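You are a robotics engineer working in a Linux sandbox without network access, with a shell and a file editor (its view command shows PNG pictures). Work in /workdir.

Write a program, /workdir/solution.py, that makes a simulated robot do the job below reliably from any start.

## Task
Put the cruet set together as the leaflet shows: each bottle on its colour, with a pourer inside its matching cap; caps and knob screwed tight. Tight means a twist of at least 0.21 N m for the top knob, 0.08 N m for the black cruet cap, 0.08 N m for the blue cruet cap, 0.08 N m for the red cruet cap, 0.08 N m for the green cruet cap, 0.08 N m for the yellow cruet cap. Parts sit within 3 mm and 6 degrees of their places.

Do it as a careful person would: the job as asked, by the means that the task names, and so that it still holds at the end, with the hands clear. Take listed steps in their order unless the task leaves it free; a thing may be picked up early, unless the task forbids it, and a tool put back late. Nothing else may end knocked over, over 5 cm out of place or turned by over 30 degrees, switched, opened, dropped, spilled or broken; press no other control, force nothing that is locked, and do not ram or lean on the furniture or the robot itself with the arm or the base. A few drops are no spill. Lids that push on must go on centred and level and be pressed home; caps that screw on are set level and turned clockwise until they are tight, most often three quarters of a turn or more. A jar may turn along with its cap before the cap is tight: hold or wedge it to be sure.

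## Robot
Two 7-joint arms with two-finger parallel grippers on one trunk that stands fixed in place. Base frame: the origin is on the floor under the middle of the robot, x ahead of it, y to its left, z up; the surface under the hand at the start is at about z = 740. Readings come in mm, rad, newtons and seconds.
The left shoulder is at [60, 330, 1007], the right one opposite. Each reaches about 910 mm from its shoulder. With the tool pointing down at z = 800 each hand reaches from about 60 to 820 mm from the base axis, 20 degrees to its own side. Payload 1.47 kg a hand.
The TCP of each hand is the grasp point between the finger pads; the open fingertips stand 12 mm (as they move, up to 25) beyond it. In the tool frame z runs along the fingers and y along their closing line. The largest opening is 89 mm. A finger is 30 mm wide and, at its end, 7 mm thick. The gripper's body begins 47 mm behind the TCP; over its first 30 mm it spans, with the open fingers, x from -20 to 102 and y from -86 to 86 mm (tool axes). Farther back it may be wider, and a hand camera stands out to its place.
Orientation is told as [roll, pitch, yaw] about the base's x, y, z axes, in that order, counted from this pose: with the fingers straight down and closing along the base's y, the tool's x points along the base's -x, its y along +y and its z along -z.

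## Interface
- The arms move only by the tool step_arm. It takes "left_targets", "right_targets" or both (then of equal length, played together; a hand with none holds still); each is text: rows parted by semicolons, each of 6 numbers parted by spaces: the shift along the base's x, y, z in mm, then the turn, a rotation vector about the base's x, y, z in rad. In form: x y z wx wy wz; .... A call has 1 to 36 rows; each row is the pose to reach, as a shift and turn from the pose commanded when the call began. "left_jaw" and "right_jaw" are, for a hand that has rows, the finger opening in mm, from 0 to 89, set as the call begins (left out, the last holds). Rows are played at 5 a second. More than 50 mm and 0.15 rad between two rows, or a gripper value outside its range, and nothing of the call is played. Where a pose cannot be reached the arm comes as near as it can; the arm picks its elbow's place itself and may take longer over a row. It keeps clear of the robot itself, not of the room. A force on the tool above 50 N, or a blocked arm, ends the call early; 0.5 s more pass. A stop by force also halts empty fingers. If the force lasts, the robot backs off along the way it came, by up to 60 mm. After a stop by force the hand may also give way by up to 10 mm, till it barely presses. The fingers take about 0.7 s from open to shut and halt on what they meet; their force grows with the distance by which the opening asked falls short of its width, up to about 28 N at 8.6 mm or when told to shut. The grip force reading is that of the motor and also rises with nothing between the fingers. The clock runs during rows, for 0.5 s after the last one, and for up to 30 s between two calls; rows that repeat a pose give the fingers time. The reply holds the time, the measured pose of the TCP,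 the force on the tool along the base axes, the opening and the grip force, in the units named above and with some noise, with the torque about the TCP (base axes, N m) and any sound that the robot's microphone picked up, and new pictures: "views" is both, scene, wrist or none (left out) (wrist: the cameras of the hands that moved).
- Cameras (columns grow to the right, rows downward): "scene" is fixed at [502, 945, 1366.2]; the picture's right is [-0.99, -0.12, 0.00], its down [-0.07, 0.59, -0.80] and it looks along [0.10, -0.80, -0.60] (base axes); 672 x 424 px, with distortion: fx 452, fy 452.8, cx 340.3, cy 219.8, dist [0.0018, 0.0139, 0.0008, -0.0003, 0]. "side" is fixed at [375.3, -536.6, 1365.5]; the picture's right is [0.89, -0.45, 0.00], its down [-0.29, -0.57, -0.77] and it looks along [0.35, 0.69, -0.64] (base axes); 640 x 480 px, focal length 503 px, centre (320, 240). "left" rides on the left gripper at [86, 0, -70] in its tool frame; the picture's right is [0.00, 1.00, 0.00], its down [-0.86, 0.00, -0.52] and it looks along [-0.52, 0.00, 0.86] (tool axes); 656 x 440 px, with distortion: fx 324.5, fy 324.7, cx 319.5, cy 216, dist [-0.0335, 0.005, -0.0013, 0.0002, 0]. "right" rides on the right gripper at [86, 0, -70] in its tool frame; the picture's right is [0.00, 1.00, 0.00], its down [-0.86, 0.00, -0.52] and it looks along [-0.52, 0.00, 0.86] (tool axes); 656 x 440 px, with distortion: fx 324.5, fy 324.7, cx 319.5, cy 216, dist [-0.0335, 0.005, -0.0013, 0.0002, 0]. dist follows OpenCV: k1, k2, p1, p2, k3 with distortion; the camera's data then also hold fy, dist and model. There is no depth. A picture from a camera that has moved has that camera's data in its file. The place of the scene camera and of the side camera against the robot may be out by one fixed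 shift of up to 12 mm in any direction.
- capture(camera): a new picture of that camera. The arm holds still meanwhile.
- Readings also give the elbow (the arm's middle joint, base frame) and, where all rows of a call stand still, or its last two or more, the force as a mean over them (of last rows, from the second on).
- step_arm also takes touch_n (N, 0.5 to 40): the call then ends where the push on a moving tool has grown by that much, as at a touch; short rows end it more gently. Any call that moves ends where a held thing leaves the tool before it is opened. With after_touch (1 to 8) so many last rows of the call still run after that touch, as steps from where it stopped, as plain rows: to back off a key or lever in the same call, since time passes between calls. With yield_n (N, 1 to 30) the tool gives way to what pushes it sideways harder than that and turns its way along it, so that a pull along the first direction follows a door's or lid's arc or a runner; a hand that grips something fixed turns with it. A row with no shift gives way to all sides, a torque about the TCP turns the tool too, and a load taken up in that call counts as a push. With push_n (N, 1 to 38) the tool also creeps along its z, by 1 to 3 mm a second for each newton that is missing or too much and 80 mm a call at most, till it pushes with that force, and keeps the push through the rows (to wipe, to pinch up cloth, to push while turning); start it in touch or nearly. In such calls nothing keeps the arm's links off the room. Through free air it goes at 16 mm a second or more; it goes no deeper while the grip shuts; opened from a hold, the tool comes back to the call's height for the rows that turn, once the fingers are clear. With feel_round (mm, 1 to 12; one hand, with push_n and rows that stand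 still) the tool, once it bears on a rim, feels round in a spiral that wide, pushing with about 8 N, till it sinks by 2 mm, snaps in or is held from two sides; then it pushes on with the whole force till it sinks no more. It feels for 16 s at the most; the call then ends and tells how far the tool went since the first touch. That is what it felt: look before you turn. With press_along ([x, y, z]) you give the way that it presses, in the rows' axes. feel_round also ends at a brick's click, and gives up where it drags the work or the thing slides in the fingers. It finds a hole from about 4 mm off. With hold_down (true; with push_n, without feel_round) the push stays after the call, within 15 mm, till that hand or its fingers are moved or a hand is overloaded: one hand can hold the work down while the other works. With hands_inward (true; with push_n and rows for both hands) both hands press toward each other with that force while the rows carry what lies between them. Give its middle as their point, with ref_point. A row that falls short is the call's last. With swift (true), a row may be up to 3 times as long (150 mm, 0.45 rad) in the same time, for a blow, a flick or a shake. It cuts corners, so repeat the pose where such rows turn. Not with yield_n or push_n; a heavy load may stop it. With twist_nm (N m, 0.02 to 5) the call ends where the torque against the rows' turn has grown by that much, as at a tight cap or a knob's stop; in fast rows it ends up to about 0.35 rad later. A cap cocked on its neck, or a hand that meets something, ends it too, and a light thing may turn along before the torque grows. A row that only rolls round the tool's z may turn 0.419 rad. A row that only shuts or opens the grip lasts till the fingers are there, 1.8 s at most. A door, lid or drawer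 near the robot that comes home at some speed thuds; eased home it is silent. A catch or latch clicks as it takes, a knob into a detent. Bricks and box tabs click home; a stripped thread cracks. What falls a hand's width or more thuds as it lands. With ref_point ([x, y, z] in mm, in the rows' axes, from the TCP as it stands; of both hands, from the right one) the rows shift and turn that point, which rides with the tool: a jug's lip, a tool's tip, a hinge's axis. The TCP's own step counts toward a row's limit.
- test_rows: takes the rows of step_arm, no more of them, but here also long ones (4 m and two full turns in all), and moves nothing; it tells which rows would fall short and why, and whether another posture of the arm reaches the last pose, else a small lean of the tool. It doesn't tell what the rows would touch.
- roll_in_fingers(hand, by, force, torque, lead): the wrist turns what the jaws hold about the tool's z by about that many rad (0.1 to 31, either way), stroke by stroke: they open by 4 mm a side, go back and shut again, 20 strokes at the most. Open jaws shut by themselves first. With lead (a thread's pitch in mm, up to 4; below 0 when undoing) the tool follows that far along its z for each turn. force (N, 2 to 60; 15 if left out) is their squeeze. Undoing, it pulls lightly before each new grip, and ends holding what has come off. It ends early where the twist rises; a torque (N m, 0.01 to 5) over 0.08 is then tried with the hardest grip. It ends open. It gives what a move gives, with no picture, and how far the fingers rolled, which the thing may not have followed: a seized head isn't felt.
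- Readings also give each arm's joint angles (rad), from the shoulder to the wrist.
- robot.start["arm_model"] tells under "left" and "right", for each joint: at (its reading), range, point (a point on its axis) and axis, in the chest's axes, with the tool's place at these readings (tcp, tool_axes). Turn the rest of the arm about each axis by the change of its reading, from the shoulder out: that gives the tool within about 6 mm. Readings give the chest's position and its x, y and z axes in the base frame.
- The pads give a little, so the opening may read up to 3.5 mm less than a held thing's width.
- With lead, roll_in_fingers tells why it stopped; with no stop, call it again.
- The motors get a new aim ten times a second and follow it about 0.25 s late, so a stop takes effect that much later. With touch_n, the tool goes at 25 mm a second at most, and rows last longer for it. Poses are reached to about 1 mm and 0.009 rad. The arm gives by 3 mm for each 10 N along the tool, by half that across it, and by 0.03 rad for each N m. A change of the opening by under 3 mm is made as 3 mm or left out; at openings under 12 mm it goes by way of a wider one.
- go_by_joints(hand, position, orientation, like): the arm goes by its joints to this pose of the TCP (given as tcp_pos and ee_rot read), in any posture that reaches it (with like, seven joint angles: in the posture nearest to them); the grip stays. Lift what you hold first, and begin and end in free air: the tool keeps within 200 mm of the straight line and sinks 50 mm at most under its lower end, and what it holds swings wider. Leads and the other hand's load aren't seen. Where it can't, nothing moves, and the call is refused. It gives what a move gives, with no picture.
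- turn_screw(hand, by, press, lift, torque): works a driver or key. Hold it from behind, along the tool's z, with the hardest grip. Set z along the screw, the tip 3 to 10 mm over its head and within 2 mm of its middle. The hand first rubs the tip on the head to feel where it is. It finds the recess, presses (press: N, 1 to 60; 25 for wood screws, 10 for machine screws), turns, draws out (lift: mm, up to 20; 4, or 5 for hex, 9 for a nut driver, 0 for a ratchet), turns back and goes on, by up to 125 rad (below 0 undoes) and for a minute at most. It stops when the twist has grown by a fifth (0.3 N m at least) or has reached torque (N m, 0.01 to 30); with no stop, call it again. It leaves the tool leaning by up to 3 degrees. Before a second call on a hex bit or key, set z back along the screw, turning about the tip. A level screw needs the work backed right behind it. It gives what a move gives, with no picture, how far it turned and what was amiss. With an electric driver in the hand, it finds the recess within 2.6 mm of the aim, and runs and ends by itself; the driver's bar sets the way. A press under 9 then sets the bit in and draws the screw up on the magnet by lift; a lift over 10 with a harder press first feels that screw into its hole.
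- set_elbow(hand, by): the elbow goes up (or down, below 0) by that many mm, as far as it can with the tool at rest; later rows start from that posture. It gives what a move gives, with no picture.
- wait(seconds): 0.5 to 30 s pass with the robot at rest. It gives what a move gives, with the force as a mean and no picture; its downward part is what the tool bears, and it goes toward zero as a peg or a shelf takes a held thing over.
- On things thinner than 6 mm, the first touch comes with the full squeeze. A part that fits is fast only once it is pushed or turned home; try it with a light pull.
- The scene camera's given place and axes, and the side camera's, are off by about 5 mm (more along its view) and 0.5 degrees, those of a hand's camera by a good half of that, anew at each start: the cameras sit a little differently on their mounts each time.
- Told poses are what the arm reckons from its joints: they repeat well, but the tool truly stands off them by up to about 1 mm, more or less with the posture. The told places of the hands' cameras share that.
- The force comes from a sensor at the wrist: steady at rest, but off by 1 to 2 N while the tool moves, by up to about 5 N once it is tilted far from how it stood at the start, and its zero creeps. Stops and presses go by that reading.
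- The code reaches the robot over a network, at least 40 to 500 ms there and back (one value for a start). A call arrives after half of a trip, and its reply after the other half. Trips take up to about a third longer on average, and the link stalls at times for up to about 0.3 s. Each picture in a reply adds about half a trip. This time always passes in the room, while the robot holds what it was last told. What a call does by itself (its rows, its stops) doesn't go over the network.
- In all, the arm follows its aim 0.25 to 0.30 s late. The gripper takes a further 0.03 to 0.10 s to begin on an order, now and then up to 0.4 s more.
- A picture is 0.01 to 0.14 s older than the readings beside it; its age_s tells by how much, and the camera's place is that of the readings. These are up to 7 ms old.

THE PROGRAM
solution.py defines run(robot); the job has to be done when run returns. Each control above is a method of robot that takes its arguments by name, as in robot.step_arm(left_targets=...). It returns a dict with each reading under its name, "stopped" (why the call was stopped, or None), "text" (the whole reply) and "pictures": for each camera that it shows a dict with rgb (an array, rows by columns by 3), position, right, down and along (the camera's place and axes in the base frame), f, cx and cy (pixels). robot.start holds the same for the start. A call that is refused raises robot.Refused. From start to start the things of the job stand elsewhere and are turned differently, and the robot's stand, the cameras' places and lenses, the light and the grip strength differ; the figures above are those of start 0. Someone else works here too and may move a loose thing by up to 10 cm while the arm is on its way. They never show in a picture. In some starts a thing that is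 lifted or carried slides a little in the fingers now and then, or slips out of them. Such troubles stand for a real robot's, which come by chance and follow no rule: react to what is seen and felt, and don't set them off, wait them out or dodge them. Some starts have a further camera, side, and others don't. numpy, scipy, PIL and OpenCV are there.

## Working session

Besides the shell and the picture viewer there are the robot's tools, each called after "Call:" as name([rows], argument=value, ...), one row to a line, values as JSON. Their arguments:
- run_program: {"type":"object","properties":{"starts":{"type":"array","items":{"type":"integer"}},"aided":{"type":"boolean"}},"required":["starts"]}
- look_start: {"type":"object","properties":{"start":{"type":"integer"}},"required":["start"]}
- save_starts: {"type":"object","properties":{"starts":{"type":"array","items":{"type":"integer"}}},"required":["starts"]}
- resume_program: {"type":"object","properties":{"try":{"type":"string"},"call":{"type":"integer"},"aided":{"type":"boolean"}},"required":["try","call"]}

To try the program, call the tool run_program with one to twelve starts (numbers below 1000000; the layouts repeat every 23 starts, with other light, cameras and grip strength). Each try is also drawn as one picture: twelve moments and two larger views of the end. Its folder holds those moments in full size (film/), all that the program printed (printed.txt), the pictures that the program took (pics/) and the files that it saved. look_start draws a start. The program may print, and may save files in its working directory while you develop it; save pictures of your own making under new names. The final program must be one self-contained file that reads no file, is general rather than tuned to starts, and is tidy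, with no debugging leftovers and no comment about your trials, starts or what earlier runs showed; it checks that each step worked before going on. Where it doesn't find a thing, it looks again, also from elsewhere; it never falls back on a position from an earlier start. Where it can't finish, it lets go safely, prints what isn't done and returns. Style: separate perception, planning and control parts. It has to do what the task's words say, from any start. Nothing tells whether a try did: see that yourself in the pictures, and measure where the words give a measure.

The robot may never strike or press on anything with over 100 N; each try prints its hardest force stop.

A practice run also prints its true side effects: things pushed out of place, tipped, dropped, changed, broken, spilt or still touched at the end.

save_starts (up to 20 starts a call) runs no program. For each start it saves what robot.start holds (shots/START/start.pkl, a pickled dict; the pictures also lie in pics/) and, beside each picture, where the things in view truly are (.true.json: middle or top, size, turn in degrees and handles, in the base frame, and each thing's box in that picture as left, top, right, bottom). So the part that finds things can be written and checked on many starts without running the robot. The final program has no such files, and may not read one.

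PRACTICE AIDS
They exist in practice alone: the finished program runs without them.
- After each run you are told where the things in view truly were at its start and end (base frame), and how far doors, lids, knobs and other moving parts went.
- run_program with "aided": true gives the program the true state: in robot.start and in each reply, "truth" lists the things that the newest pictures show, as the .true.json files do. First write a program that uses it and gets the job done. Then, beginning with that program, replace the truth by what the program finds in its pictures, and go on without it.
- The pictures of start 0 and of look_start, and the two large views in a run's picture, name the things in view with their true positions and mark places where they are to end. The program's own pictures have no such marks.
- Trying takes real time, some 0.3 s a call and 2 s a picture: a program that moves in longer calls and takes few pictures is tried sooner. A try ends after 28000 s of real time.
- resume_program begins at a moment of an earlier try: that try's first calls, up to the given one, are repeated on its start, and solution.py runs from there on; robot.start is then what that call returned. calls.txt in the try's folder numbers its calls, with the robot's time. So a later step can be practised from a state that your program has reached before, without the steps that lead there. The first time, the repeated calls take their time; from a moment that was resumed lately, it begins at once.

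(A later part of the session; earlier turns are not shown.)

```bash
cd /workdir; cat src/00_head* src/10_cat* src/50_arm*
```

```text
"""Assembles the cruet set in the order of its leaflet.

The left hand fits every part. The right hand brings far parts within its reach and holds the
work while the knob and the caps are tightened. All things are found with the hand cameras.

Parts of this file: geometry, catalogue, perception, planning, control, the job.
Lengths are in mm, angles in rad, forces in N and torques in N m; places are in the base frame.
"""
from collections import Counter
from contextlib import suppress
from copy import copy
from dataclasses import dataclass, field, replace
from functools import cached_property, lru_cache, partial
from itertools import cycle, islice, product

import cv2
import numpy as np
from scipy import ndimage
from scipy.spatial.transform import Rotation


class Setback(Exception):
    """A step did not work out."""


class OutOfReach(Setback):
    """An arm did not get to a pose because of its own limits."""


# --------------------------------------------------------------------------------------------
# Geometry
# --------------------------------------------------------------------------------------------

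DEG = np.pi / 180
UP = np.array([0.0, 0.0, 1.0])
norm = np.linalg.norm


def wrap(angle, period=2 * np.pi):
    """The equivalent angle that is nearest to zero."""
    return (angle + period / 2) % period - period / 2


def unit(vector):
    return vector / (norm(vector) + 1e-12)


def across(vector, direction):
    """The part of a vector that is square to a direction."""
    return vector - direction * (vector @ direction) / (direction @ direction)


def level(heading):
    """The horizontal unit vector with this heading."""
    return np.stack([np.cos(heading), np.sin(heading), np.zeros_like(heading)], -1)


def heading_of(vector):
    return np.arctan2(vector[1], vector[0])


def turned(rotation_vector):
    return Rotation.from_rotvec(rotation_vector).as_matrix()


def tilted(heading, tilt):
    """Axes whose z is tilted from the vertical toward a heading, with y level."""
    return turned(UP * heading) @ turned([0.0, tilt, 0.0])


def at_height(point, z):
    return np.array([point[0], point[1], z], float)


def apart(a, b):
    """Horizontal distance."""
    return np.hypot(a[0] - b[0], a[1] - b[1])


def box_distance(excess):
    """Distance from a box, negative inside, given how far a point exceeds it along each axis."""
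    return norm(np.maximum(excess, 0), axis=-1) + np.minimum(excess.max(-1), 0)


def headings(period, step):
    """Headings that part a period evenly; both are given in degrees."""
    return np.arange(0, period, step) * DEG


def hand_axes(heading, lean=0.0, toward=None):
    """Tool axes: pointing down with the camera on the side of a heading, then leant toward it or toward another."""
    return turned(lean * np.cross(level(heading if toward is None else toward), UP)) @ tilted(heading, 0) * [1, -1, -1]


class Frame:
    """Something with an origin and axes."""

    def to_base(self, points):
        return self.origin + points @ self.axes.T

    def to_own(self, points):
        return (points - self.origin) @ self.axes

    def moved(self, shift=(0, 0, 0), turn=(0, 0, 0), about=None):
        about = self.middle if about is None else about
        rotation = turned(turn)
        return replace(self, origin=about + rotation @ (self.origin - about) + shift, axes=rotation @ self.axes)

    def raised(self, by):
        return replace(self, origin=self.origin + by * UP)

    def turn_to(self, other):
        return Rotation.from_matrix(other.axes @ self.axes.T).as_rotvec()

    def carried(self, before, after):
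        """Where this ends if it rides on a frame that goes from one pose to another."""
        return replace(self, origin=after.to_base(before.to_own(self.origin)), axes=after.axes @ before.axes.T @ self.axes)


@dataclass(eq=False)
class Pose(Frame):
    """A pose of a tool."""
    origin: np.ndarray
    axes: np.ndarray

    @property
    def middle(self):
        return self.origin


# --------------------------------------------------------------------------------------------
# Catalogue: the shapes of the kit and of the gripper
# --------------------------------------------------------------------------------------------

TABLE = 740.0
MAT = TABLE + 10.0
COLOURS = ("blue", "red", "green", "yellow", "black")  # anticlockwise round the stand
SLOT_RADIUS = 58.0
RING_WIDTH = 53.2
SLOT_ANGLE = 72 * DEG
SLOTS = SLOT_RADIUS * level(SLOT_ANGLE * np.arange(5))


class Shape:
    """A part made of parallel tubes; its own z runs from its foot to its top.

    tubes: (x, y, bottom, top, outer radius, inner radius)
    rims:  (x, y, z, radius) of the circles that show as edges
    rests: the tilts at which it can lie on a flat surface
    """

    def __init__(self, name, tubes, rims, middle, rests=(0,), spacing=2.5):
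        self.name, self.middle = name, middle
        self.rests = np.array(rests) * DEG
        self.tubes, self.rims = np.array(tubes, float), np.array(rims, float)
        self.height = self.tubes[:, 3].max()
        self.radius = (norm(self.tubes[:, :2], axis=1) + self.tubes[:, 4]).max()
        self.rim_points, outward = self.circles(self.rims, spacing)
        self.rim_tangents = np.cross(UP, outward)
        self.sections = np.array([(x, y, z, r) for x, y, low, high, r, _ in self.tubes if high - low > 7
                                  for z in np.linspace(low + 2, high - 2, int((high - low) / spacing) + 1)]).reshape(-1, 4)
        hoops = [(x, y, z, r) for x, y, low, high, r, _ in self.tubes
                 for z in np.linspace(low, high, int((high - low) / 9) + 2)]
        self.skin = self.circles(hoops, 5.0)[0]
        self.hulls = [self.circles([(x, y, low, r), (x, y, high, r)], r / 3)[0] for x, y, low, high, r, _ in self.tubes]

    @staticmethod
    def circles(circles, spacing):
        """Points on circles, and the outward direction at each."""
        outward = [level(np.linspace(0, 2 * np.pi, max(10, int(2 * np.pi * c[3] / spacing)), endpoint=False))
                   for c in circles]
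        return np.vstack([np.array(c[:3]) + c[3] * o for c, o in zip(circles, outward)]), np.vstack(outward)

    def hides(self, points, eye, swell):
        """Whether the shape, swollen by that much, lies between each point and the eye (own axes)."""
        x, y, low, high, outer, inner = self.tubes.T
        ray = (eye - points)[..., None]
        px, py, pz = points[..., 0, None] - x, points[..., 1, None] - y, points[..., 2, None]
        dx, dy, dz = ray[..., 0, :], ray[..., 1, :], ray[..., 2, :] + 1e-9
        a, b = np.clip((low - swell - pz) / dz, 0, 1), np.clip((high + swell - pz) / dz, 0, 1)
        first, last = np.minimum(a, b), np.maximum(a, b)
        nearest = np.clip(-(px * dx + py * dy) / (dx * dx + dy * dy + 1e-9), first, last)
        off = [np.hypot(px + t * dx, py + t * dy) for t in (nearest, first, last)]
        return ((last > first) & (off[0] < outer + swell) & (np.maximum(off[1], off[2]) > inner - swell)).any(-1)

    def outline(self, eyes):
        """Edge points, their tangents and whether they show, for each of several eyes (own axes)."""
        eyes = eyes[:, None]
        toward = (eyes - self.sections[:, :3]) * [1, 1, 0]
        bearing = np.arctan2(toward[..., 1], toward[..., 0])
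        spread = np.arccos(np.minimum(1, self.sections[:, 3] / (norm(toward, axis=-1) + 1e-9)))
        sides = [self.sections[:, :3] + self.sections[:, 3:] * level(bearing + s * spread) for s in (-1, 1)]
        points = np.concatenate([np.broadcast_to(self.rim_points, (len(eyes),) + self.rim_points.shape), *sides], 1)
        tangents = np.vstack([self.rim_tangents, np.tile(UP, (2 * len(self.sections), 1))])
        shows = ~self.hides(points, eyes, -0.7)
        shows[:, len(self.rim_points):] &= np.tile(spread > 0.5, 2)
        return points, tangents, shows

    def distance(self, points):
        """How far each point (own axes) is from the shape, negative inside."""
        x, y, low, high, outer, inner = self.tubes.T
        off, z = np.hypot(points[..., :1] - x, points[..., 1:2] - y), points[..., 2:]
        aside = np.maximum(off - outer, np.where(inner > 0, inner - off, -np.inf))
        return box_distance(np.stack([aside, np.maximum(low - z, z - high)], -1)).min(-1)


class Slab:
    """A flat box that lies on its own xy plane; lines: (x, y, x, y) drawn on it."""

    def __init__(self, name, size, lines=()):
        self.name, self.half, self.height, self.middle = name, np.array(size) / 2, size[2], size[2] / 2
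        self.radius = norm(self.half[:2])
        x, y, _ = self.half
        sides = [(-x, -y, x, -y), (x, -y, x, y), (x, y, -x, y), (-x, y, -x, -y)]
        self.skin = self.strokes(sides, 4)[0]
        self.rim_points, self.rim_tangents = self.strokes([*sides, *lines], 9)
        self.hulls = [np.array(list(product((-x, x), (-y, y), (0, self.height))))]

    def strokes(self, lines, spacing):
        ends = np.insert(np.array(lines, float).reshape(-1, 2, 2), 2, self.height, axis=2)
        points = [np.linspace(a, b, int(norm(b - a) / spacing), endpoint=False) for a, b in ends]
        return np.vstack(points), np.vstack([np.tile((b - a) / norm(b - a), (len(p), 1)) for p, (a, b) in zip(points, ends)])

    def hides(self, points, eye, swell):
        start, ray = points - self.middle * UP, eye - points + 1e-9
        a, b = (-self.half - swell - start) / ray, (self.half + swell - start) / ray
        return np.maximum(np.minimum(a, b).max(-1), 0.01) < np.maximum(a, b).min(-1)

    def outline(self, eyes):
        points = np.broadcast_to(self.rim_points, (len(eyes),) + self.rim_points.shape)
        return points, self.rim_tangents, np.ones(points.shape[:2], bool)

    def distance(self, points):
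        return box_distance(abs(points - self.middle * UP) - self.half)


class Wedge(Slab):
    """A leaning board with a solid prop behind it."""

    def __init__(self, name, size, lean, lines):
        super().__init__(name, (*size, size[0] * np.sin(2 * lean) / 2), lines)
        x, y, _ = self.half
        self.lean = lean
        up = np.array([np.sin(lean), 0, np.cos(lean)])
        strips = [np.array(list(product((s, s + x / 12), (-y, y), [self.height]))) for s in np.arange(-12, 12) * x / 12]
        self.hulls = [np.vstack([strip, strip - np.outer((strip - strips[0][0]) @ up, up)]) for strip in strips]


def on_axis(*rows):
    return [(0, 0, *row) for row in rows]


def on_slots(*rows):
    return [(x, y, *row) for x, y, _ in SLOTS for row in rows]


def sleeve_shape(name, length):
    return Shape(name, on_axis((0, length, 8.85, 0)),
                 on_axis((0, 8.85), (length, 8.85), (0, 4.4), (length, 4.4)), length / 2, (0, 90))


STAND = Shape("stand", on_axis((0, 14.7, 92.3, 0), (14.7, 16, 91, 0), (16, 150, 4, 0)) + on_slots((16, 23.2, 28.1, 22.1)),
              on_axis((14.3, 91.9)) + on_slots((16.8, 28), (23, 27.8), (21.3, 22.3), (16.6, 22.3)), 16, spacing=5)
GUARD = Shape("guard", on_axis((0, 20, 11.9, 0)) + on_slots((0, 4.6, 26.6, 23.4)),
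              on_axis((20, 11.7), (20, 4.3)) + on_slots((0, 26.4), (4.5, 26.5), (4.4, 23.5), (1.5, 23.6)), 4, spacing=5)
SHORT_SLEEVE = sleeve_shape("short sleeve", 36)
LONG_SLEEVE = sleeve_shape("long sleeve", 66)
SLEEVES = (SHORT_SLEEVE, LONG_SLEEVE)
KNOB = Shape("knob", on_axis((0, 23.4, 15.9, 0), (23.4, 26, 14.3, 0)),
             on_axis((0.3, 15.7), (23, 16), (26, 14.2), (0, 4.4)), 13, (0, 90, 180))
BOTTLE = Shape("bottle", on_axis((0, 2.3, 19.5, 0), (2.3, 72, 21, 0), (72, 78, 17, 0), (78, 97, 10.9, 0)),
               on_axis((2.7, 20.9), (44.8, 21.1), (68.2, 21.2), (97, 10.9), (96.8, 7.8)), 57, (0, 90), spacing=3)
POURER = Shape("pourer", on_axis((0, 10.6, 6.9, 0), (10.6, 13, 10.5, 0), (13, 26, 5.6, 0)),
               on_axis((0, 6.7), (12.4, 10.4), (26, 5.7), (26, 2.7)), 11.8, (0, 73, 108, 180), spacing=1.8)
CAP = Shape("cap", on_axis((0, 31, 15.5, 0), (31, 33, 14.4, 0)),
            on_axis((0.6, 15.4), (32.4, 14.5), (0, 12.5)), 16.5, (0, 90, 180))
PEG = Shape("peg", on_axis((0, 20, 3.9, 0)), on_axis((0, 3.9), (20, 3.8)), 10)
HOLDER = Shape("holder", on_axis((0, 7.5, 11.3, 8)), on_axis((0, 11), (7.2, 11.3), (7.5, 8)), 4)
KEEP_OUT = Shape("keep-out zone", on_axis((0, 165, 170, 0)), on_axis((0, 170)), 0, spacing=50)
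LEFT_MAT = Slab("left mat", (299, 230, 10))
RIGHT_MAT = Slab("right mat", (299, 289, 10))
FITTINGS = {LEFT_MAT: [(PEG, -104.5, y) for y in (0, 70)], RIGHT_MAT: [(HOLDER, x, -45.3) for x in range(-120, 121, 60)]}
LEAFLET = Wedge("leaflet", (298, 420), 60 * DEG, [(-140.5, -200, -140.5, 200), (-54, -200, -54, 200), (-140, 0, -54, 0)])


@dataclass(eq=False)
class Part(Frame):
    """A shape at a pose; origin is the middle of its foot."""
    shape: Shape
    origin: np.ndarray
    axes: np.ndarray = field(default_factory=lambda: np.eye(3))
    colour: str = ""
    score: float = 0.0

    @property
    def name(self):
        return f"{self.colour} {self.shape.name}".strip()

    @property
    def kind(self):
        return self.shape, self.colour

    @property
    def axis(self):
        return self.axes[:, 2]

    @property
    def tilt(self):
        return np.arccos(np.clip(self.axes[2, 2], -1, 1))

    @property
    def heading(self):
        """That of its axis if it lies, else that of its own x."""
        return heading_of(self.axis if abs(self.axis[2]) < 0.9 else self.axes[:, 0])

    @property
    def middle(self):
        return self.along(self.shape.middle)

    @property
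    def top(self):
        return self.along(self.shape.height)

    def along(self, z):
        return self.origin + z * self.axis

    def skin(self):
        return self.to_base(self.shape.skin)


def resting(shape, place, support, heading=0.0, tilt=0.0, colour=""):
    """The part that rests on a surface with its middle over a place."""
    axes = tilted(heading, tilt)
    drop = max((shape.middle - z) * np.cos(tilt) + tube[4] * np.sin(tilt) for tube in shape.tubes for z in tube[2:4])
    return Part(shape, at_height(place, support + drop) - shape.middle * axes[:, 2], axes, colour)


def upmost(part):
    """The same part; a sleeve, which is alike at both ends, with its upper end as its top."""
    return part.moved(turn=np.pi * part.axes[:, 1]) if part.shape in SLEEVES and part.axis[2] < -0.5 else part


# The parts at their seats on the stand, in the leaflet's order.
KIT = (Part(SHORT_SLEEVE, 16 * UP), Part(GUARD, 52 * UP), Part(LONG_SLEEVE, 72 * UP), Part(KNOB, 138 * UP),
       *(Part(BOTTLE, slot + 16 * UP, colour=colour) for slot, colour in zip(SLOTS, COLOURS)),
       *(Part(POURER, slot + 102.4 * UP) for slot in SLOTS),
       *(Part(CAP, slot + 100.5 * UP, colour=colour) for slot, colour in zip(SLOTS, COLOURS)))
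BENEATH = dict(zip(KIT[9:], KIT[4:]))
# Heights above its seat at which a part begins to enter, is safely inside, and is let go of.
WAY_IN = {SHORT_SLEEVE: (134, 128, 48), GUARD: (98, 92, 25), LONG_SLEEVE: (78, 4, 0), KNOB: (12, 9.5, 7),
          BOTTLE: (41, 20, 0), POURER: (10.6, 8.5, 0), CAP: (27, 10, 5.5)}
# The pitch of each thread, the torque that counts as tight and the torque aimed at.
THREADS = {KNOB: (1.25, 0.21, 0.31), CAP: (2.7, 0.08, 0.135)}


@lru_cache(maxsize=None)
def stand_with(parts):
    """The shape of the stand with these parts of the kit on it, less the edges of the guard, which may be turned."""
    tubes = [part.shape.tubes + np.pad(part.origin[[0, 1, 2, 2]], (0, 2)) for part in parts]
    rims = [part.shape.rims + np.pad(part.origin, (0, 1)) for part in parts if part.shape is not GUARD]
    return Shape("stand", np.vstack([STAND.tubes, *tubes]), np.vstack([STAND.rims, *rims]), STAND.middle, spacing=4)


def fingertip(opening):
    """How far the fingertips stand beyond the TCP."""
    return np.interp(opening, [20, 31, 42, 60, 75, 89], [25, 24.4, 23.3, 20.5, 16.8, 12])


def finger_boxes(opening):
    """The fingers and their links as boxes (x, x, y, y, z, z) in tool axes."""
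    half, tip = opening / 2, fingertip(opening)
    one = [(-15, 15, half, half + 7, tip - 10, tip),
           (-15, 15, half, half + 12.5, tip - 38, tip - 10),
           (-15, 15, half + 1, half + 18, tip - 48, tip - 38),
           (-15, 15, half + 1, half + 28, tip - 56, tip - 48),
           (-15, 15, 0, half + 40, tip - 64, tip - 56),
           (-15, 15, 0, max(half + 50, 62), tip - 95, tip - 64)]
    return np.array(one + [(a, b, -d, -c, e, f) for a, b, c, d, e, f in one])


# The rest of the hand: palm, body, plug, camera and wrist.
HAND_BOXES = np.array([(-22, 37, -50, 50, -70, -47), (-38, 38, -50, 50, -150, -70), (-56, -30, -18, 18, -118, -80),
                       (37, 106, -24, 24, -105, -62), (-42, 42, -42, 42, -290, -150)], float)

# Where the fingers take a part that stands or lies: height on its axis and width there.
STANDING_GRIP = {SHORT_SLEEVE: (30, 17.7), LONG_SLEEVE: (54, 17.7), GUARD: (17, 24), KNOB: (16, 31.9),
                 BOTTLE: (92, 22), POURER: (23, 11.2), CAP: (28, 31), STAND: (132, 8)}
LYING_GRIP = {SHORT_SLEEVE: (21, 17.7), LONG_SLEEVE: (38, 17.7), KNOB: (16, 31.9),
              BOTTLE: (55, 42), POURER: (11.8, 21), CAP: (20, 31)}


# --------------------------------------------------------------------------------------------
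# Control: one arm
# --------------------------------------------------------------------------------------------

class Arm(Reach):
    """Drives one arm and keeps its latest readings; load is the Grasp of what it carries."""
    ZERO_AXES = np.diag([-1.0, 1.0, -1.0])
    HOME = np.array([-0.4, -0.5, -0.2, 2.5, -0.1, 1.1, 0.1])  # joint angles

    def __init__(self, robot, side):
        super().__init__(side)
        self.robot, self.camera, self.load = robot, Camera(), None
        self.read(robot.start)
        self.aim, self.free_force = self.pose, self.force
        place = np.array([330, 520 * np.sign(self.shoulder[1]), 970])
        self.parked = Pose(place, hand_axes(self.outward(place)))

    def read(self, reply):
        names = "tcp_pos", "ee_rot", "force", "wrist_torque", "joint angles", "elbow"
        position, angles, self.force, self.torque, self.joints, elbow = (np.array(reply[f"{self.side}_{name}"], float) for name in names)
        self.pose = Pose(position, Rotation.from_euler("xyz", angles).as_matrix() @ self.ZERO_AXES)
        self.opening, self.squeeze, self.elbow_height = reply[f"{self.side}_width"], reply[f"{self.side}_grip_force"], elbow[2]

    def rows(self, poses):
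        steps, turn = [], np.zeros(3)
        for pose in poses:
            short = self.aim.turn_to(pose)
            turn = short if norm(short - turn) < np.pi else short - 2 * np.pi * unit(short)
            steps.append((*(pose.origin - self.aim.origin), *turn))
        return {f"{self.side}_targets": "; ".join(" ".join(f"{value:.4f}" for value in step) for step in steps)}

    def play(self, poses, jaw=None, **stops):
        """Goes through poses, one in each row. Returns whether one of the stops asked for ended it."""
        jaws = {} if jaw is None else {f"{self.side}_jaw": float(np.clip(jaw, 0, 89))}
        for first in range(0, len(poses), 36):
            batch = poses[first:first + 36]
            reply = self.robot.step_arm(**self.rows(batch), **jaws, **stops)
            self.read(reply)
            fell_short = "out of reach" in reply["text"]
            if "row's line" in reply["text"]:
                self.aim = self.part_way(batch[-1])
            else:
                self.aim = self.pose if reply["stopped"] or fell_short or "push_n" in stops else batch[-1]
            self.check_load()
            if reply["stopped"] and stops:
                return True
            if reply["stopped"]:
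                raise Setback(f"{self.side} arm: {reply['stopped'].split(';')[0]}")
            if fell_short:
                raise OutOfReach(f"the {self.side} arm fell short of a pose")
        return False

    def part_way(self, goal):
        """The pose on the way to a goal that is nearest to where the hand is."""
        way = goal.origin - self.aim.origin
        share = (self.pose.origin - self.aim.origin) @ way / (way @ way + 1e-9)
        return self.aim.moved(share * way, share * self.aim.turn_to(goal))

    def check_load(self):
        if self.load and abs(self.opening - self.load.width) > 3.5:
            name = self.load.part.name
            self.load = replace(self.load, width=self.opening) if self.opening > 5 and self.squeeze > 8 else None
            raise Setback(f"the {name} slipped")

    def settle(self):
        """In free air: notes the force, and corrects the reckoning of the commanded pose a little by the measured one."""
        self.free_force = self.force
        self.aim = self.aim.moved(0.2 * (self.pose.origin - self.aim.origin), 0.2 * self.aim.turn_to(self.pose))

    def glide(self, goal, step=35, swing=0.13, rest=1, **options):
        """Goes straight to a pose, by a step and a swing a row. Returns whether a stop ended it."""
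        return self.play(self.line(self.aim, goal, step, swing) + [goal] * rest, **options)

    def grip(self, opening):
        self.play([self.aim], jaw=opening)

    def travel(self, goal, relief, opening=None):
        """Goes up and across, to end high above a goal."""
        way = self.route(self.aim, goal, self.load, relief)
        rise = self.line(self.aim, way[0], 25) + way[:1] if way[0].origin[2] > self.aim.origin[2] + 1 else []
        if rise and opening is not None:
            self.play(rise[:-1])
            rise = []
        self.play(rise + way[1:] + way[-1:], jaw=opening)
        self.settle()

    def can_visit(self, stops, relief):
        """Whether the arm can travel to each of these poses in turn, with the load given beside it, and right itself."""
        last = stops[-1][0].origin
        upright = hand_axes(self.outward(last), 25 * DEG if apart(last, self.shoulder) > 640 else 0)
        keys = [self.aim]
        for goal, load in [*stops, (Pose(at_height(last - 80 * level(self.outward(last)), CRUISE), upright), None)]:
            way = self.route(keys[-1], goal, load, relief)
            keys += [way[i] for i in np.unique(np.linspace(0, len(way) - 1, 10).round().astype(int))] + [goal]
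        try:
            return "fall short" not in self.robot.test_rows(**self.rows(keys[1:]))["text"]
        except self.robot.Refused:
            return False

    def raise_elbow(self):
        """The elbow sinks to one side over many moves; this brings it back up, where the planning expects it."""
        sunk = self.elbow(self.wrist(self.pose).origin)[2] - self.elbow_height
        if sunk > 15:
            self.read(self.robot.set_elbow(hand=self.side, by=float(sunk)))
            self.settle()

    @property
    def wound_up(self):
        return abs(self.joints[2]) > 0.8 or abs(self.joints[4]) > 1.5

    def home(self):
        """Parks in the posture from which all joints can turn equally far both ways."""
        angles = Rotation.from_matrix(self.parked.axes @ self.ZERO_AXES).as_euler("xyz")
        self.read(self.robot.go_by_joints(hand=self.side, position=self.parked.origin.tolist(), orientation=angles.tolist(),
                                          like=self.HOME.tolist()))
        self.aim = self.pose

    def park(self, relief):
        try:
            if apart(self.pose.origin, self.parked.origin) > 10:
                self.travel(self.parked, relief)
        except OutOfReach:
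            self.climb()
        if abs(self.joints - self.HOME).max() > 0.45:
            self.home()

    def climb(self):
        """Rises above everything, bit by bit, when a joint is at its end."""
        for _ in range(20):
            if self.pose.origin[2] > CRUISE + 20:
                return
            with suppress(OutOfReach):
                self.glide(self.pose.moved(35 * UP - 8 * level(self.outward(self.pose.origin))), 40, rest=0)
        raise Setback(f"the {self.side} arm cannot rise")

    def look(self):
        picture = self.robot.capture(camera=self.side)["pictures"][self.side]
        return View(picture, self.pose.origin, self.pose.axes, self.opening, self.camera)
```

```bash
cd /workdir; cat src/55_sk* ; cat dev/tail.py
```

```text
# --------------------------------------------------------------------------------------------
# Control: taking, inserting and screwing
# --------------------------------------------------------------------------------------------

def approach(arm, goal):
    """Goes straight to a pose, ready to stop at a touch, and slowly at the end so as to meet it closely."""
    way = goal.origin - arm.aim.origin
    close = goal.moved(-way * 6 / max(6, norm(way)))
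    touched = arm.play(arm.line(arm.aim, close, 35) + arm.line(close, goal, 1.3), touch_n=4)
    if touched and norm(arm.pose.origin - goal.origin) > 2.5:
        raise Setback(f"the {arm.side} hand met something")


def lower(arm, goal, slow_from, near):
    """Lowers the hand to a little below a goal, or till it touches; returns how far above the goal it ended.

    A touch that is not near the goal counts only if a harder push gets no further.
    """
    if arm.aim.origin[2] > goal.origin[2] + slow_from and arm.glide(goal.raised(slow_from), rest=0, touch_n=4):
        return arm.pose.origin[2] - goal.origin[2]
    height = np.inf
    for force in (2.5, 5, 6, 6):
        touched = arm.glide(goal.raised(-4), 1.3, touch_n=force)
        before, height = height, arm.pose.origin[2] - goal.origin[2] if touched else -4
        if not touched or height < near or height > before - 1.5:
            break
    return height


def clasp(arm, width):
    arm.grip(0)
    if not -3.5 < arm.opening - width < min(2.5, 0.15 * width):
        raise Setback(f"the {arm.side} hand shut to {arm.opening:.0f} mm instead of {width:.0f} mm")


def pick(arm, grasp, relief):
    arm.travel(grasp.pose, relief, grasp.opening)
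    approach(arm, grasp.pose)
    clasp(arm, grasp.width)
    miss = grasp.pose.to_own(arm.pose.origin) * [1, 0, 1]
    arm.load = replace(grasp, pose=grasp.pose.moved(grasp.pose.axes @ miss))


def let_go(arm, gap):
    """Takes the push off the load and opens the fingers; returns the load as it then lies."""
    if arm.force[2] > 2:
        arm.glide(arm.aim.raised(arm.force[2] / 2), 1)
    part, arm.load = arm.load.at(arm.pose), None
    arm.grip(arm.opening + 2 * gap)
    return part


def set_down(arm, pose, relief):
    """Lowers the load till it touches; returns it as it then lies."""
    arm.travel(pose, relief)
    height = lower(arm, pose, 16, 3)
    if height > 15:
        raise Setback(f"the {arm.load.part.name} met something")
    return let_go(arm, 6).raised(-height)


def withdraw(arm):
    """Draws what the fingers hold a little way up; returns whether it came, and goes back if it is caught."""
    start = arm.aim
    arm.glide(start.raised(8), 3)
    caught = arm.force[2] < arm.free_force[2] - 2.6
    if caught:
        arm.glide(start, 3)
    return not caught


def lever_off(arm, relief):
    """Frees a load that sits tight on a fitting of the mat: takes it deeper and tips it over its own edge."""
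    load = replace(arm.load, pose=arm.load.pose.raised(-8))
    let_go(arm, 4)
    approach(arm, load.pose)
    clasp(arm, load.width)
    sides = [unit(across(sign * load.pose.axes[:, 1], UP)) for sign in (-1, 1)]
    ways = [[load.pose.moved(turn=angle * np.cross(UP, side), about=load.part.origin + side * load.width / 2)
             for angle in np.linspace(0, 25 * DEG, 20)] for side in sides]
    way = max(ways, key=lambda poses: (arm.allows(poses[-1]), arm.clearance(poses[-1], load.width, relief)))
    arm.play(way)
    if withdraw(arm):
        arm.glide(load.pose.raised(18), 4, 0.06)
        arm.load = load
    else:
        arm.play(way[::-1])


class Screwing:
    """Turns a knob or a cap clockwise in strokes; each begins at a pose and sweeps an angle."""
    PRESS = 2.5  # how far the hand aims below the part, to push it lightly

    def __init__(self, arm, shape, begin, sweep):
        self.arm, self.shape, self.begin, self.sweep = arm, shape, begin, sweep
        self.pitch, self.tight, self.enough = THREADS[shape]
        self.width = STANDING_GRIP[shape][1]
        self.idle = 0.0

    @property
    def turned(self):
        return self.arm.twist(self.begin) - self.arm.twist(self.arm.aim)

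    @property
    def torque(self):
        return self.arm.torque[2] - self.idle

    def pose(self, angle, press):
        return self.begin.moved(-UP * (press + self.pitch * angle / (2 * np.pi)), -UP * angle)

    def take(self):
        self.arm.glide(self.begin, swing=0.38)
        self.idle = self.arm.torque[2]
        clasp(self.arm, self.width)
        self.arm.glide(self.pose(0, self.PRESS), rest=0)

    def leave(self):
        end = self.pose(self.turned, 0)
        self.arm.glide(end, rest=0, jaw=self.width + 7)
        self.begin = replace(self.begin, origin=end.origin)

    def run_down(self, turns, torque):
        """Turns briskly till the part resists with a torque, by so many turns at most."""
        for _ in range(int(np.ceil(turns * 2 * np.pi / abs(self.sweep)))):
            self.take()
            seated = self.arm.glide(self.pose(self.sweep, self.PRESS), swing=0.25, rest=0, twist_nm=torque)
            self.leave()
            if seated:
                return

    def tighten(self, strokes):
        """Turns slowly, and then bit by bit, up to the torque aimed at; returns whether the part is tight."""
        for _ in range(strokes):
            self.take()
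            self.arm.glide(self.pose(self.sweep, self.PRESS), swing=0.05, twist_nm=0.4 * self.enough)
            borne = self.torque
            while borne < self.enough and self.turned < self.sweep - 0.01:
                self.arm.glide(self.pose(min(self.sweep, self.turned + 0.06), self.PRESS))
                borne = max(borne, self.torque)
            self.leave()
            LOG('BORNE', borne)
            if borne >= 1.25 * self.tight:
                return True
        return False

    def undo(self, turns):
        """Turns back, so that a part that is cocked on its thread comes free and settles."""
        self.arm.grip(self.width + 12)
        approach(self.arm, self.begin)
        Screwing(self.arm, self.shape, self.pose(self.sweep, 0), -self.sweep).run_down(turns, 3 * self.enough)


def touch_top(arm, part):
    """Feels with shut fingers how far the top of a part is above where it belongs; -4 if there is nothing."""
    goal = grip_pose(part, part.shape.height, 0, arm.aim.axes, 0.9)
    arm.glide(goal.raised(max(14, arm.aim.origin[2] - goal.origin[2])), 7)
    arm.grip(0)
    proud = lower(arm, goal, 14, np.inf)
    arm.glide(arm.aim.raised(20), rest=0)
    LOG('PROUD', proud)
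    return proud



# ---- dev tail ----
import pickle as _pk, time as _tm, builtins as _bi, traceback as _tb
np.set_printoptions(precision=1, suppress=True, linewidth=200)
_log = open('log.txt', 'w'); _ncall = [0]; _T = [0.0]; _TRUTH = {}; _nview = [0]
def LOG(*a): _log.write('[%d %.0f] ' % (_ncall[0], _T[0]) + ' '.join(map(str, a)) + '\n'); _log.flush()
def print(*a): LOG('PRINT', *a); _bi.print(*a)
def brief(p): return p and '%s(%.1f,%.1f,%.1f t%.0f h%.1f s%.2f)' % (p.name, *p.origin, p.tilt / DEG, p.heading / DEG, p.score)
class _Spy:
    def __init__(s, r): s.r = r; s.start = r.start; s.Refused = r.Refused; s.truth = None
    def __getattr__(s, n):
        f = getattr(s.r, n)
        def g(**k):
            try: l = f(**k)
            except s.r.Refused as e: _ncall[0] += 1; LOG('  REFUSED', n, e); raise
            _ncall[0] += 1; _T[0] = l.get('t', _T[0])
            if n == 'capture': s.truth = l.get('truth'); return l
            extra = [x for x in l['text'].split('\n') if not x.startswith(('t:', 'left_', 'right_', 'chest')) and 'joints allow' not in x]
            extra = [x.split('; the commanded')[0].replace('the force on the tool changed by as much as was asked', 'TOUCH') for x in extra]
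            for h in ('left', 'right'):
                if (h + '_targets' in k or k.get('hand') == h) and h + '_tcp_pos' in l:
                    o = ' '.join('%s=%.3g' % (a.split('_')[-1] if 'jaw' in a else a, b) for a, b in k.items() if isinstance(b, (int, float)))
                    LOG('  .', h[0], k.get(h + '_targets', '').count(';') + 1, o or '', l[h + '_tcp_pos'], l[h + '_ee_rot'], 'F', l[h + '_force'], 'T', l[h + '_wrist_torque'], 'w', l[h + '_width'], 'q', ' '.join('%.1f' % x for x in l[h + '_joint angles']), extra or '')
            if n == 'test_rows': LOG('  . test', l['text'][:300])
            return l
        return g
def truth(robot, cam='scene', show=()):
    T = {}
    for t in robot.capture(camera=cam).get('truth') or []:
        T.setdefault(t['name'], []).append(t)
        if any(k in t['name'] for k in show): LOG('   TRUTH', t['name'], t['centre'], t['yaw'], t['tilt'], t['foot_top_z'])
    return T
def near(robot, part):
    key = {'bottle': 'banded', 'guard': 'ring guard', 'knob': 'knob'}.get(part.shape.name, part.shape.name)
    T = [t for t in getattr(robot, 'truth', None) or [] if key in t['name'] and part.colour in t['name']]
    for t in sorted(T, key=lambda t: norm(t['centre'] - part.middle))[:1]: LOG('   TRUTH', t['name'], t['centre'], t['yaw'], t['tilt'], t['foot_top_z'])
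import io as _io, base64 as _b64
_IDS = {**{'s' + v.name: v for v in list(globals().values()) if isinstance(v, (Shape, Slab))}, **{'k%d' % i: p for i, p in enumerate(KIT)}}
class _P(_pk.Pickler):
    def persistent_id(s, o): return next((k for k, v in _IDS.items() if v is o), None) if isinstance(o, (Shape, Slab, Part)) else None
class _U(_pk.Unpickler):
    def persistent_load(s, k): return _IDS[k]
def _pack(v): return [_pack(x) for x in v] if isinstance(v, list) else ('PART', dict(vars(v))) if isinstance(v, Part) and v not in KIT else v
def _unpack(v): return [_unpack(x) for x in v] if isinstance(v, list) else Part(**v[1]) if isinstance(v, tuple) and v[0] == 'PART' else v
def SAVE(job):
    with open('state%d.pkl' % _ncall[0], 'wb') as f:
        _P(f).dump((job.done, _ncall[0], {k: _pack(v) for k, v in vars(job.bench).items()}, {h: vars(a.camera) for h, a in job.arms.items()}, []))
def RESTORE(job):
    if '_STATE' not in globals(): return 0
    n, calls, b, cams, _ = _U(_io.BytesIO(_b64.b64decode(_STATE))).load(); _ncall[0] += calls
    vars(job.bench).update({k: _unpack(v) for k, v in b.items()})
    for h, c in cams.items(): vars(job.arms[h].camera).update(c)
    job.done = {t[:2] for t in job.tasks()[:-n]} if isinstance(n, int) else n
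    return 0
_look = Arm.look
def _look2(s):
    v = _look(s); v.n = _nview[0]; _nview[0] += 1
    d = dict(v.picture); d['rgb'] = cv2.imencode('.jpg', d['rgb'], [cv2.IMWRITE_JPEG_QUALITY, 94, cv2.IMWRITE_JPEG_SAMPLING_FACTOR, cv2.IMWRITE_JPEG_SAMPLING_FACTOR_444])[1]
    d.update(hand=s.side, tcp=v.tcp, axes=v.tool_axes, width=v.opening, truth=getattr(s.robot, 'truth', None), call=_ncall[0], cam=dict(vars(s.camera)))
    with open('views.pkl', 'ab') as f: _pk.dump(d, f)
    LOG('  . view', v.n)
    return v
Arm.look = _look2
_run = run
def run(robot):
    t0 = _tm.process_time()
    robot = _Spy(robot)
    if '_STATE' in globals(): robot.start = robot.wait(seconds=0.5)
    try: _run(robot)
    except Exception: LOG(_tb.format_exc()[-1500:]); _bi.print(_tb.format_exc()[-150:])
    LOG('END cpu %.0f' % (_tm.process_time() - t0))
```

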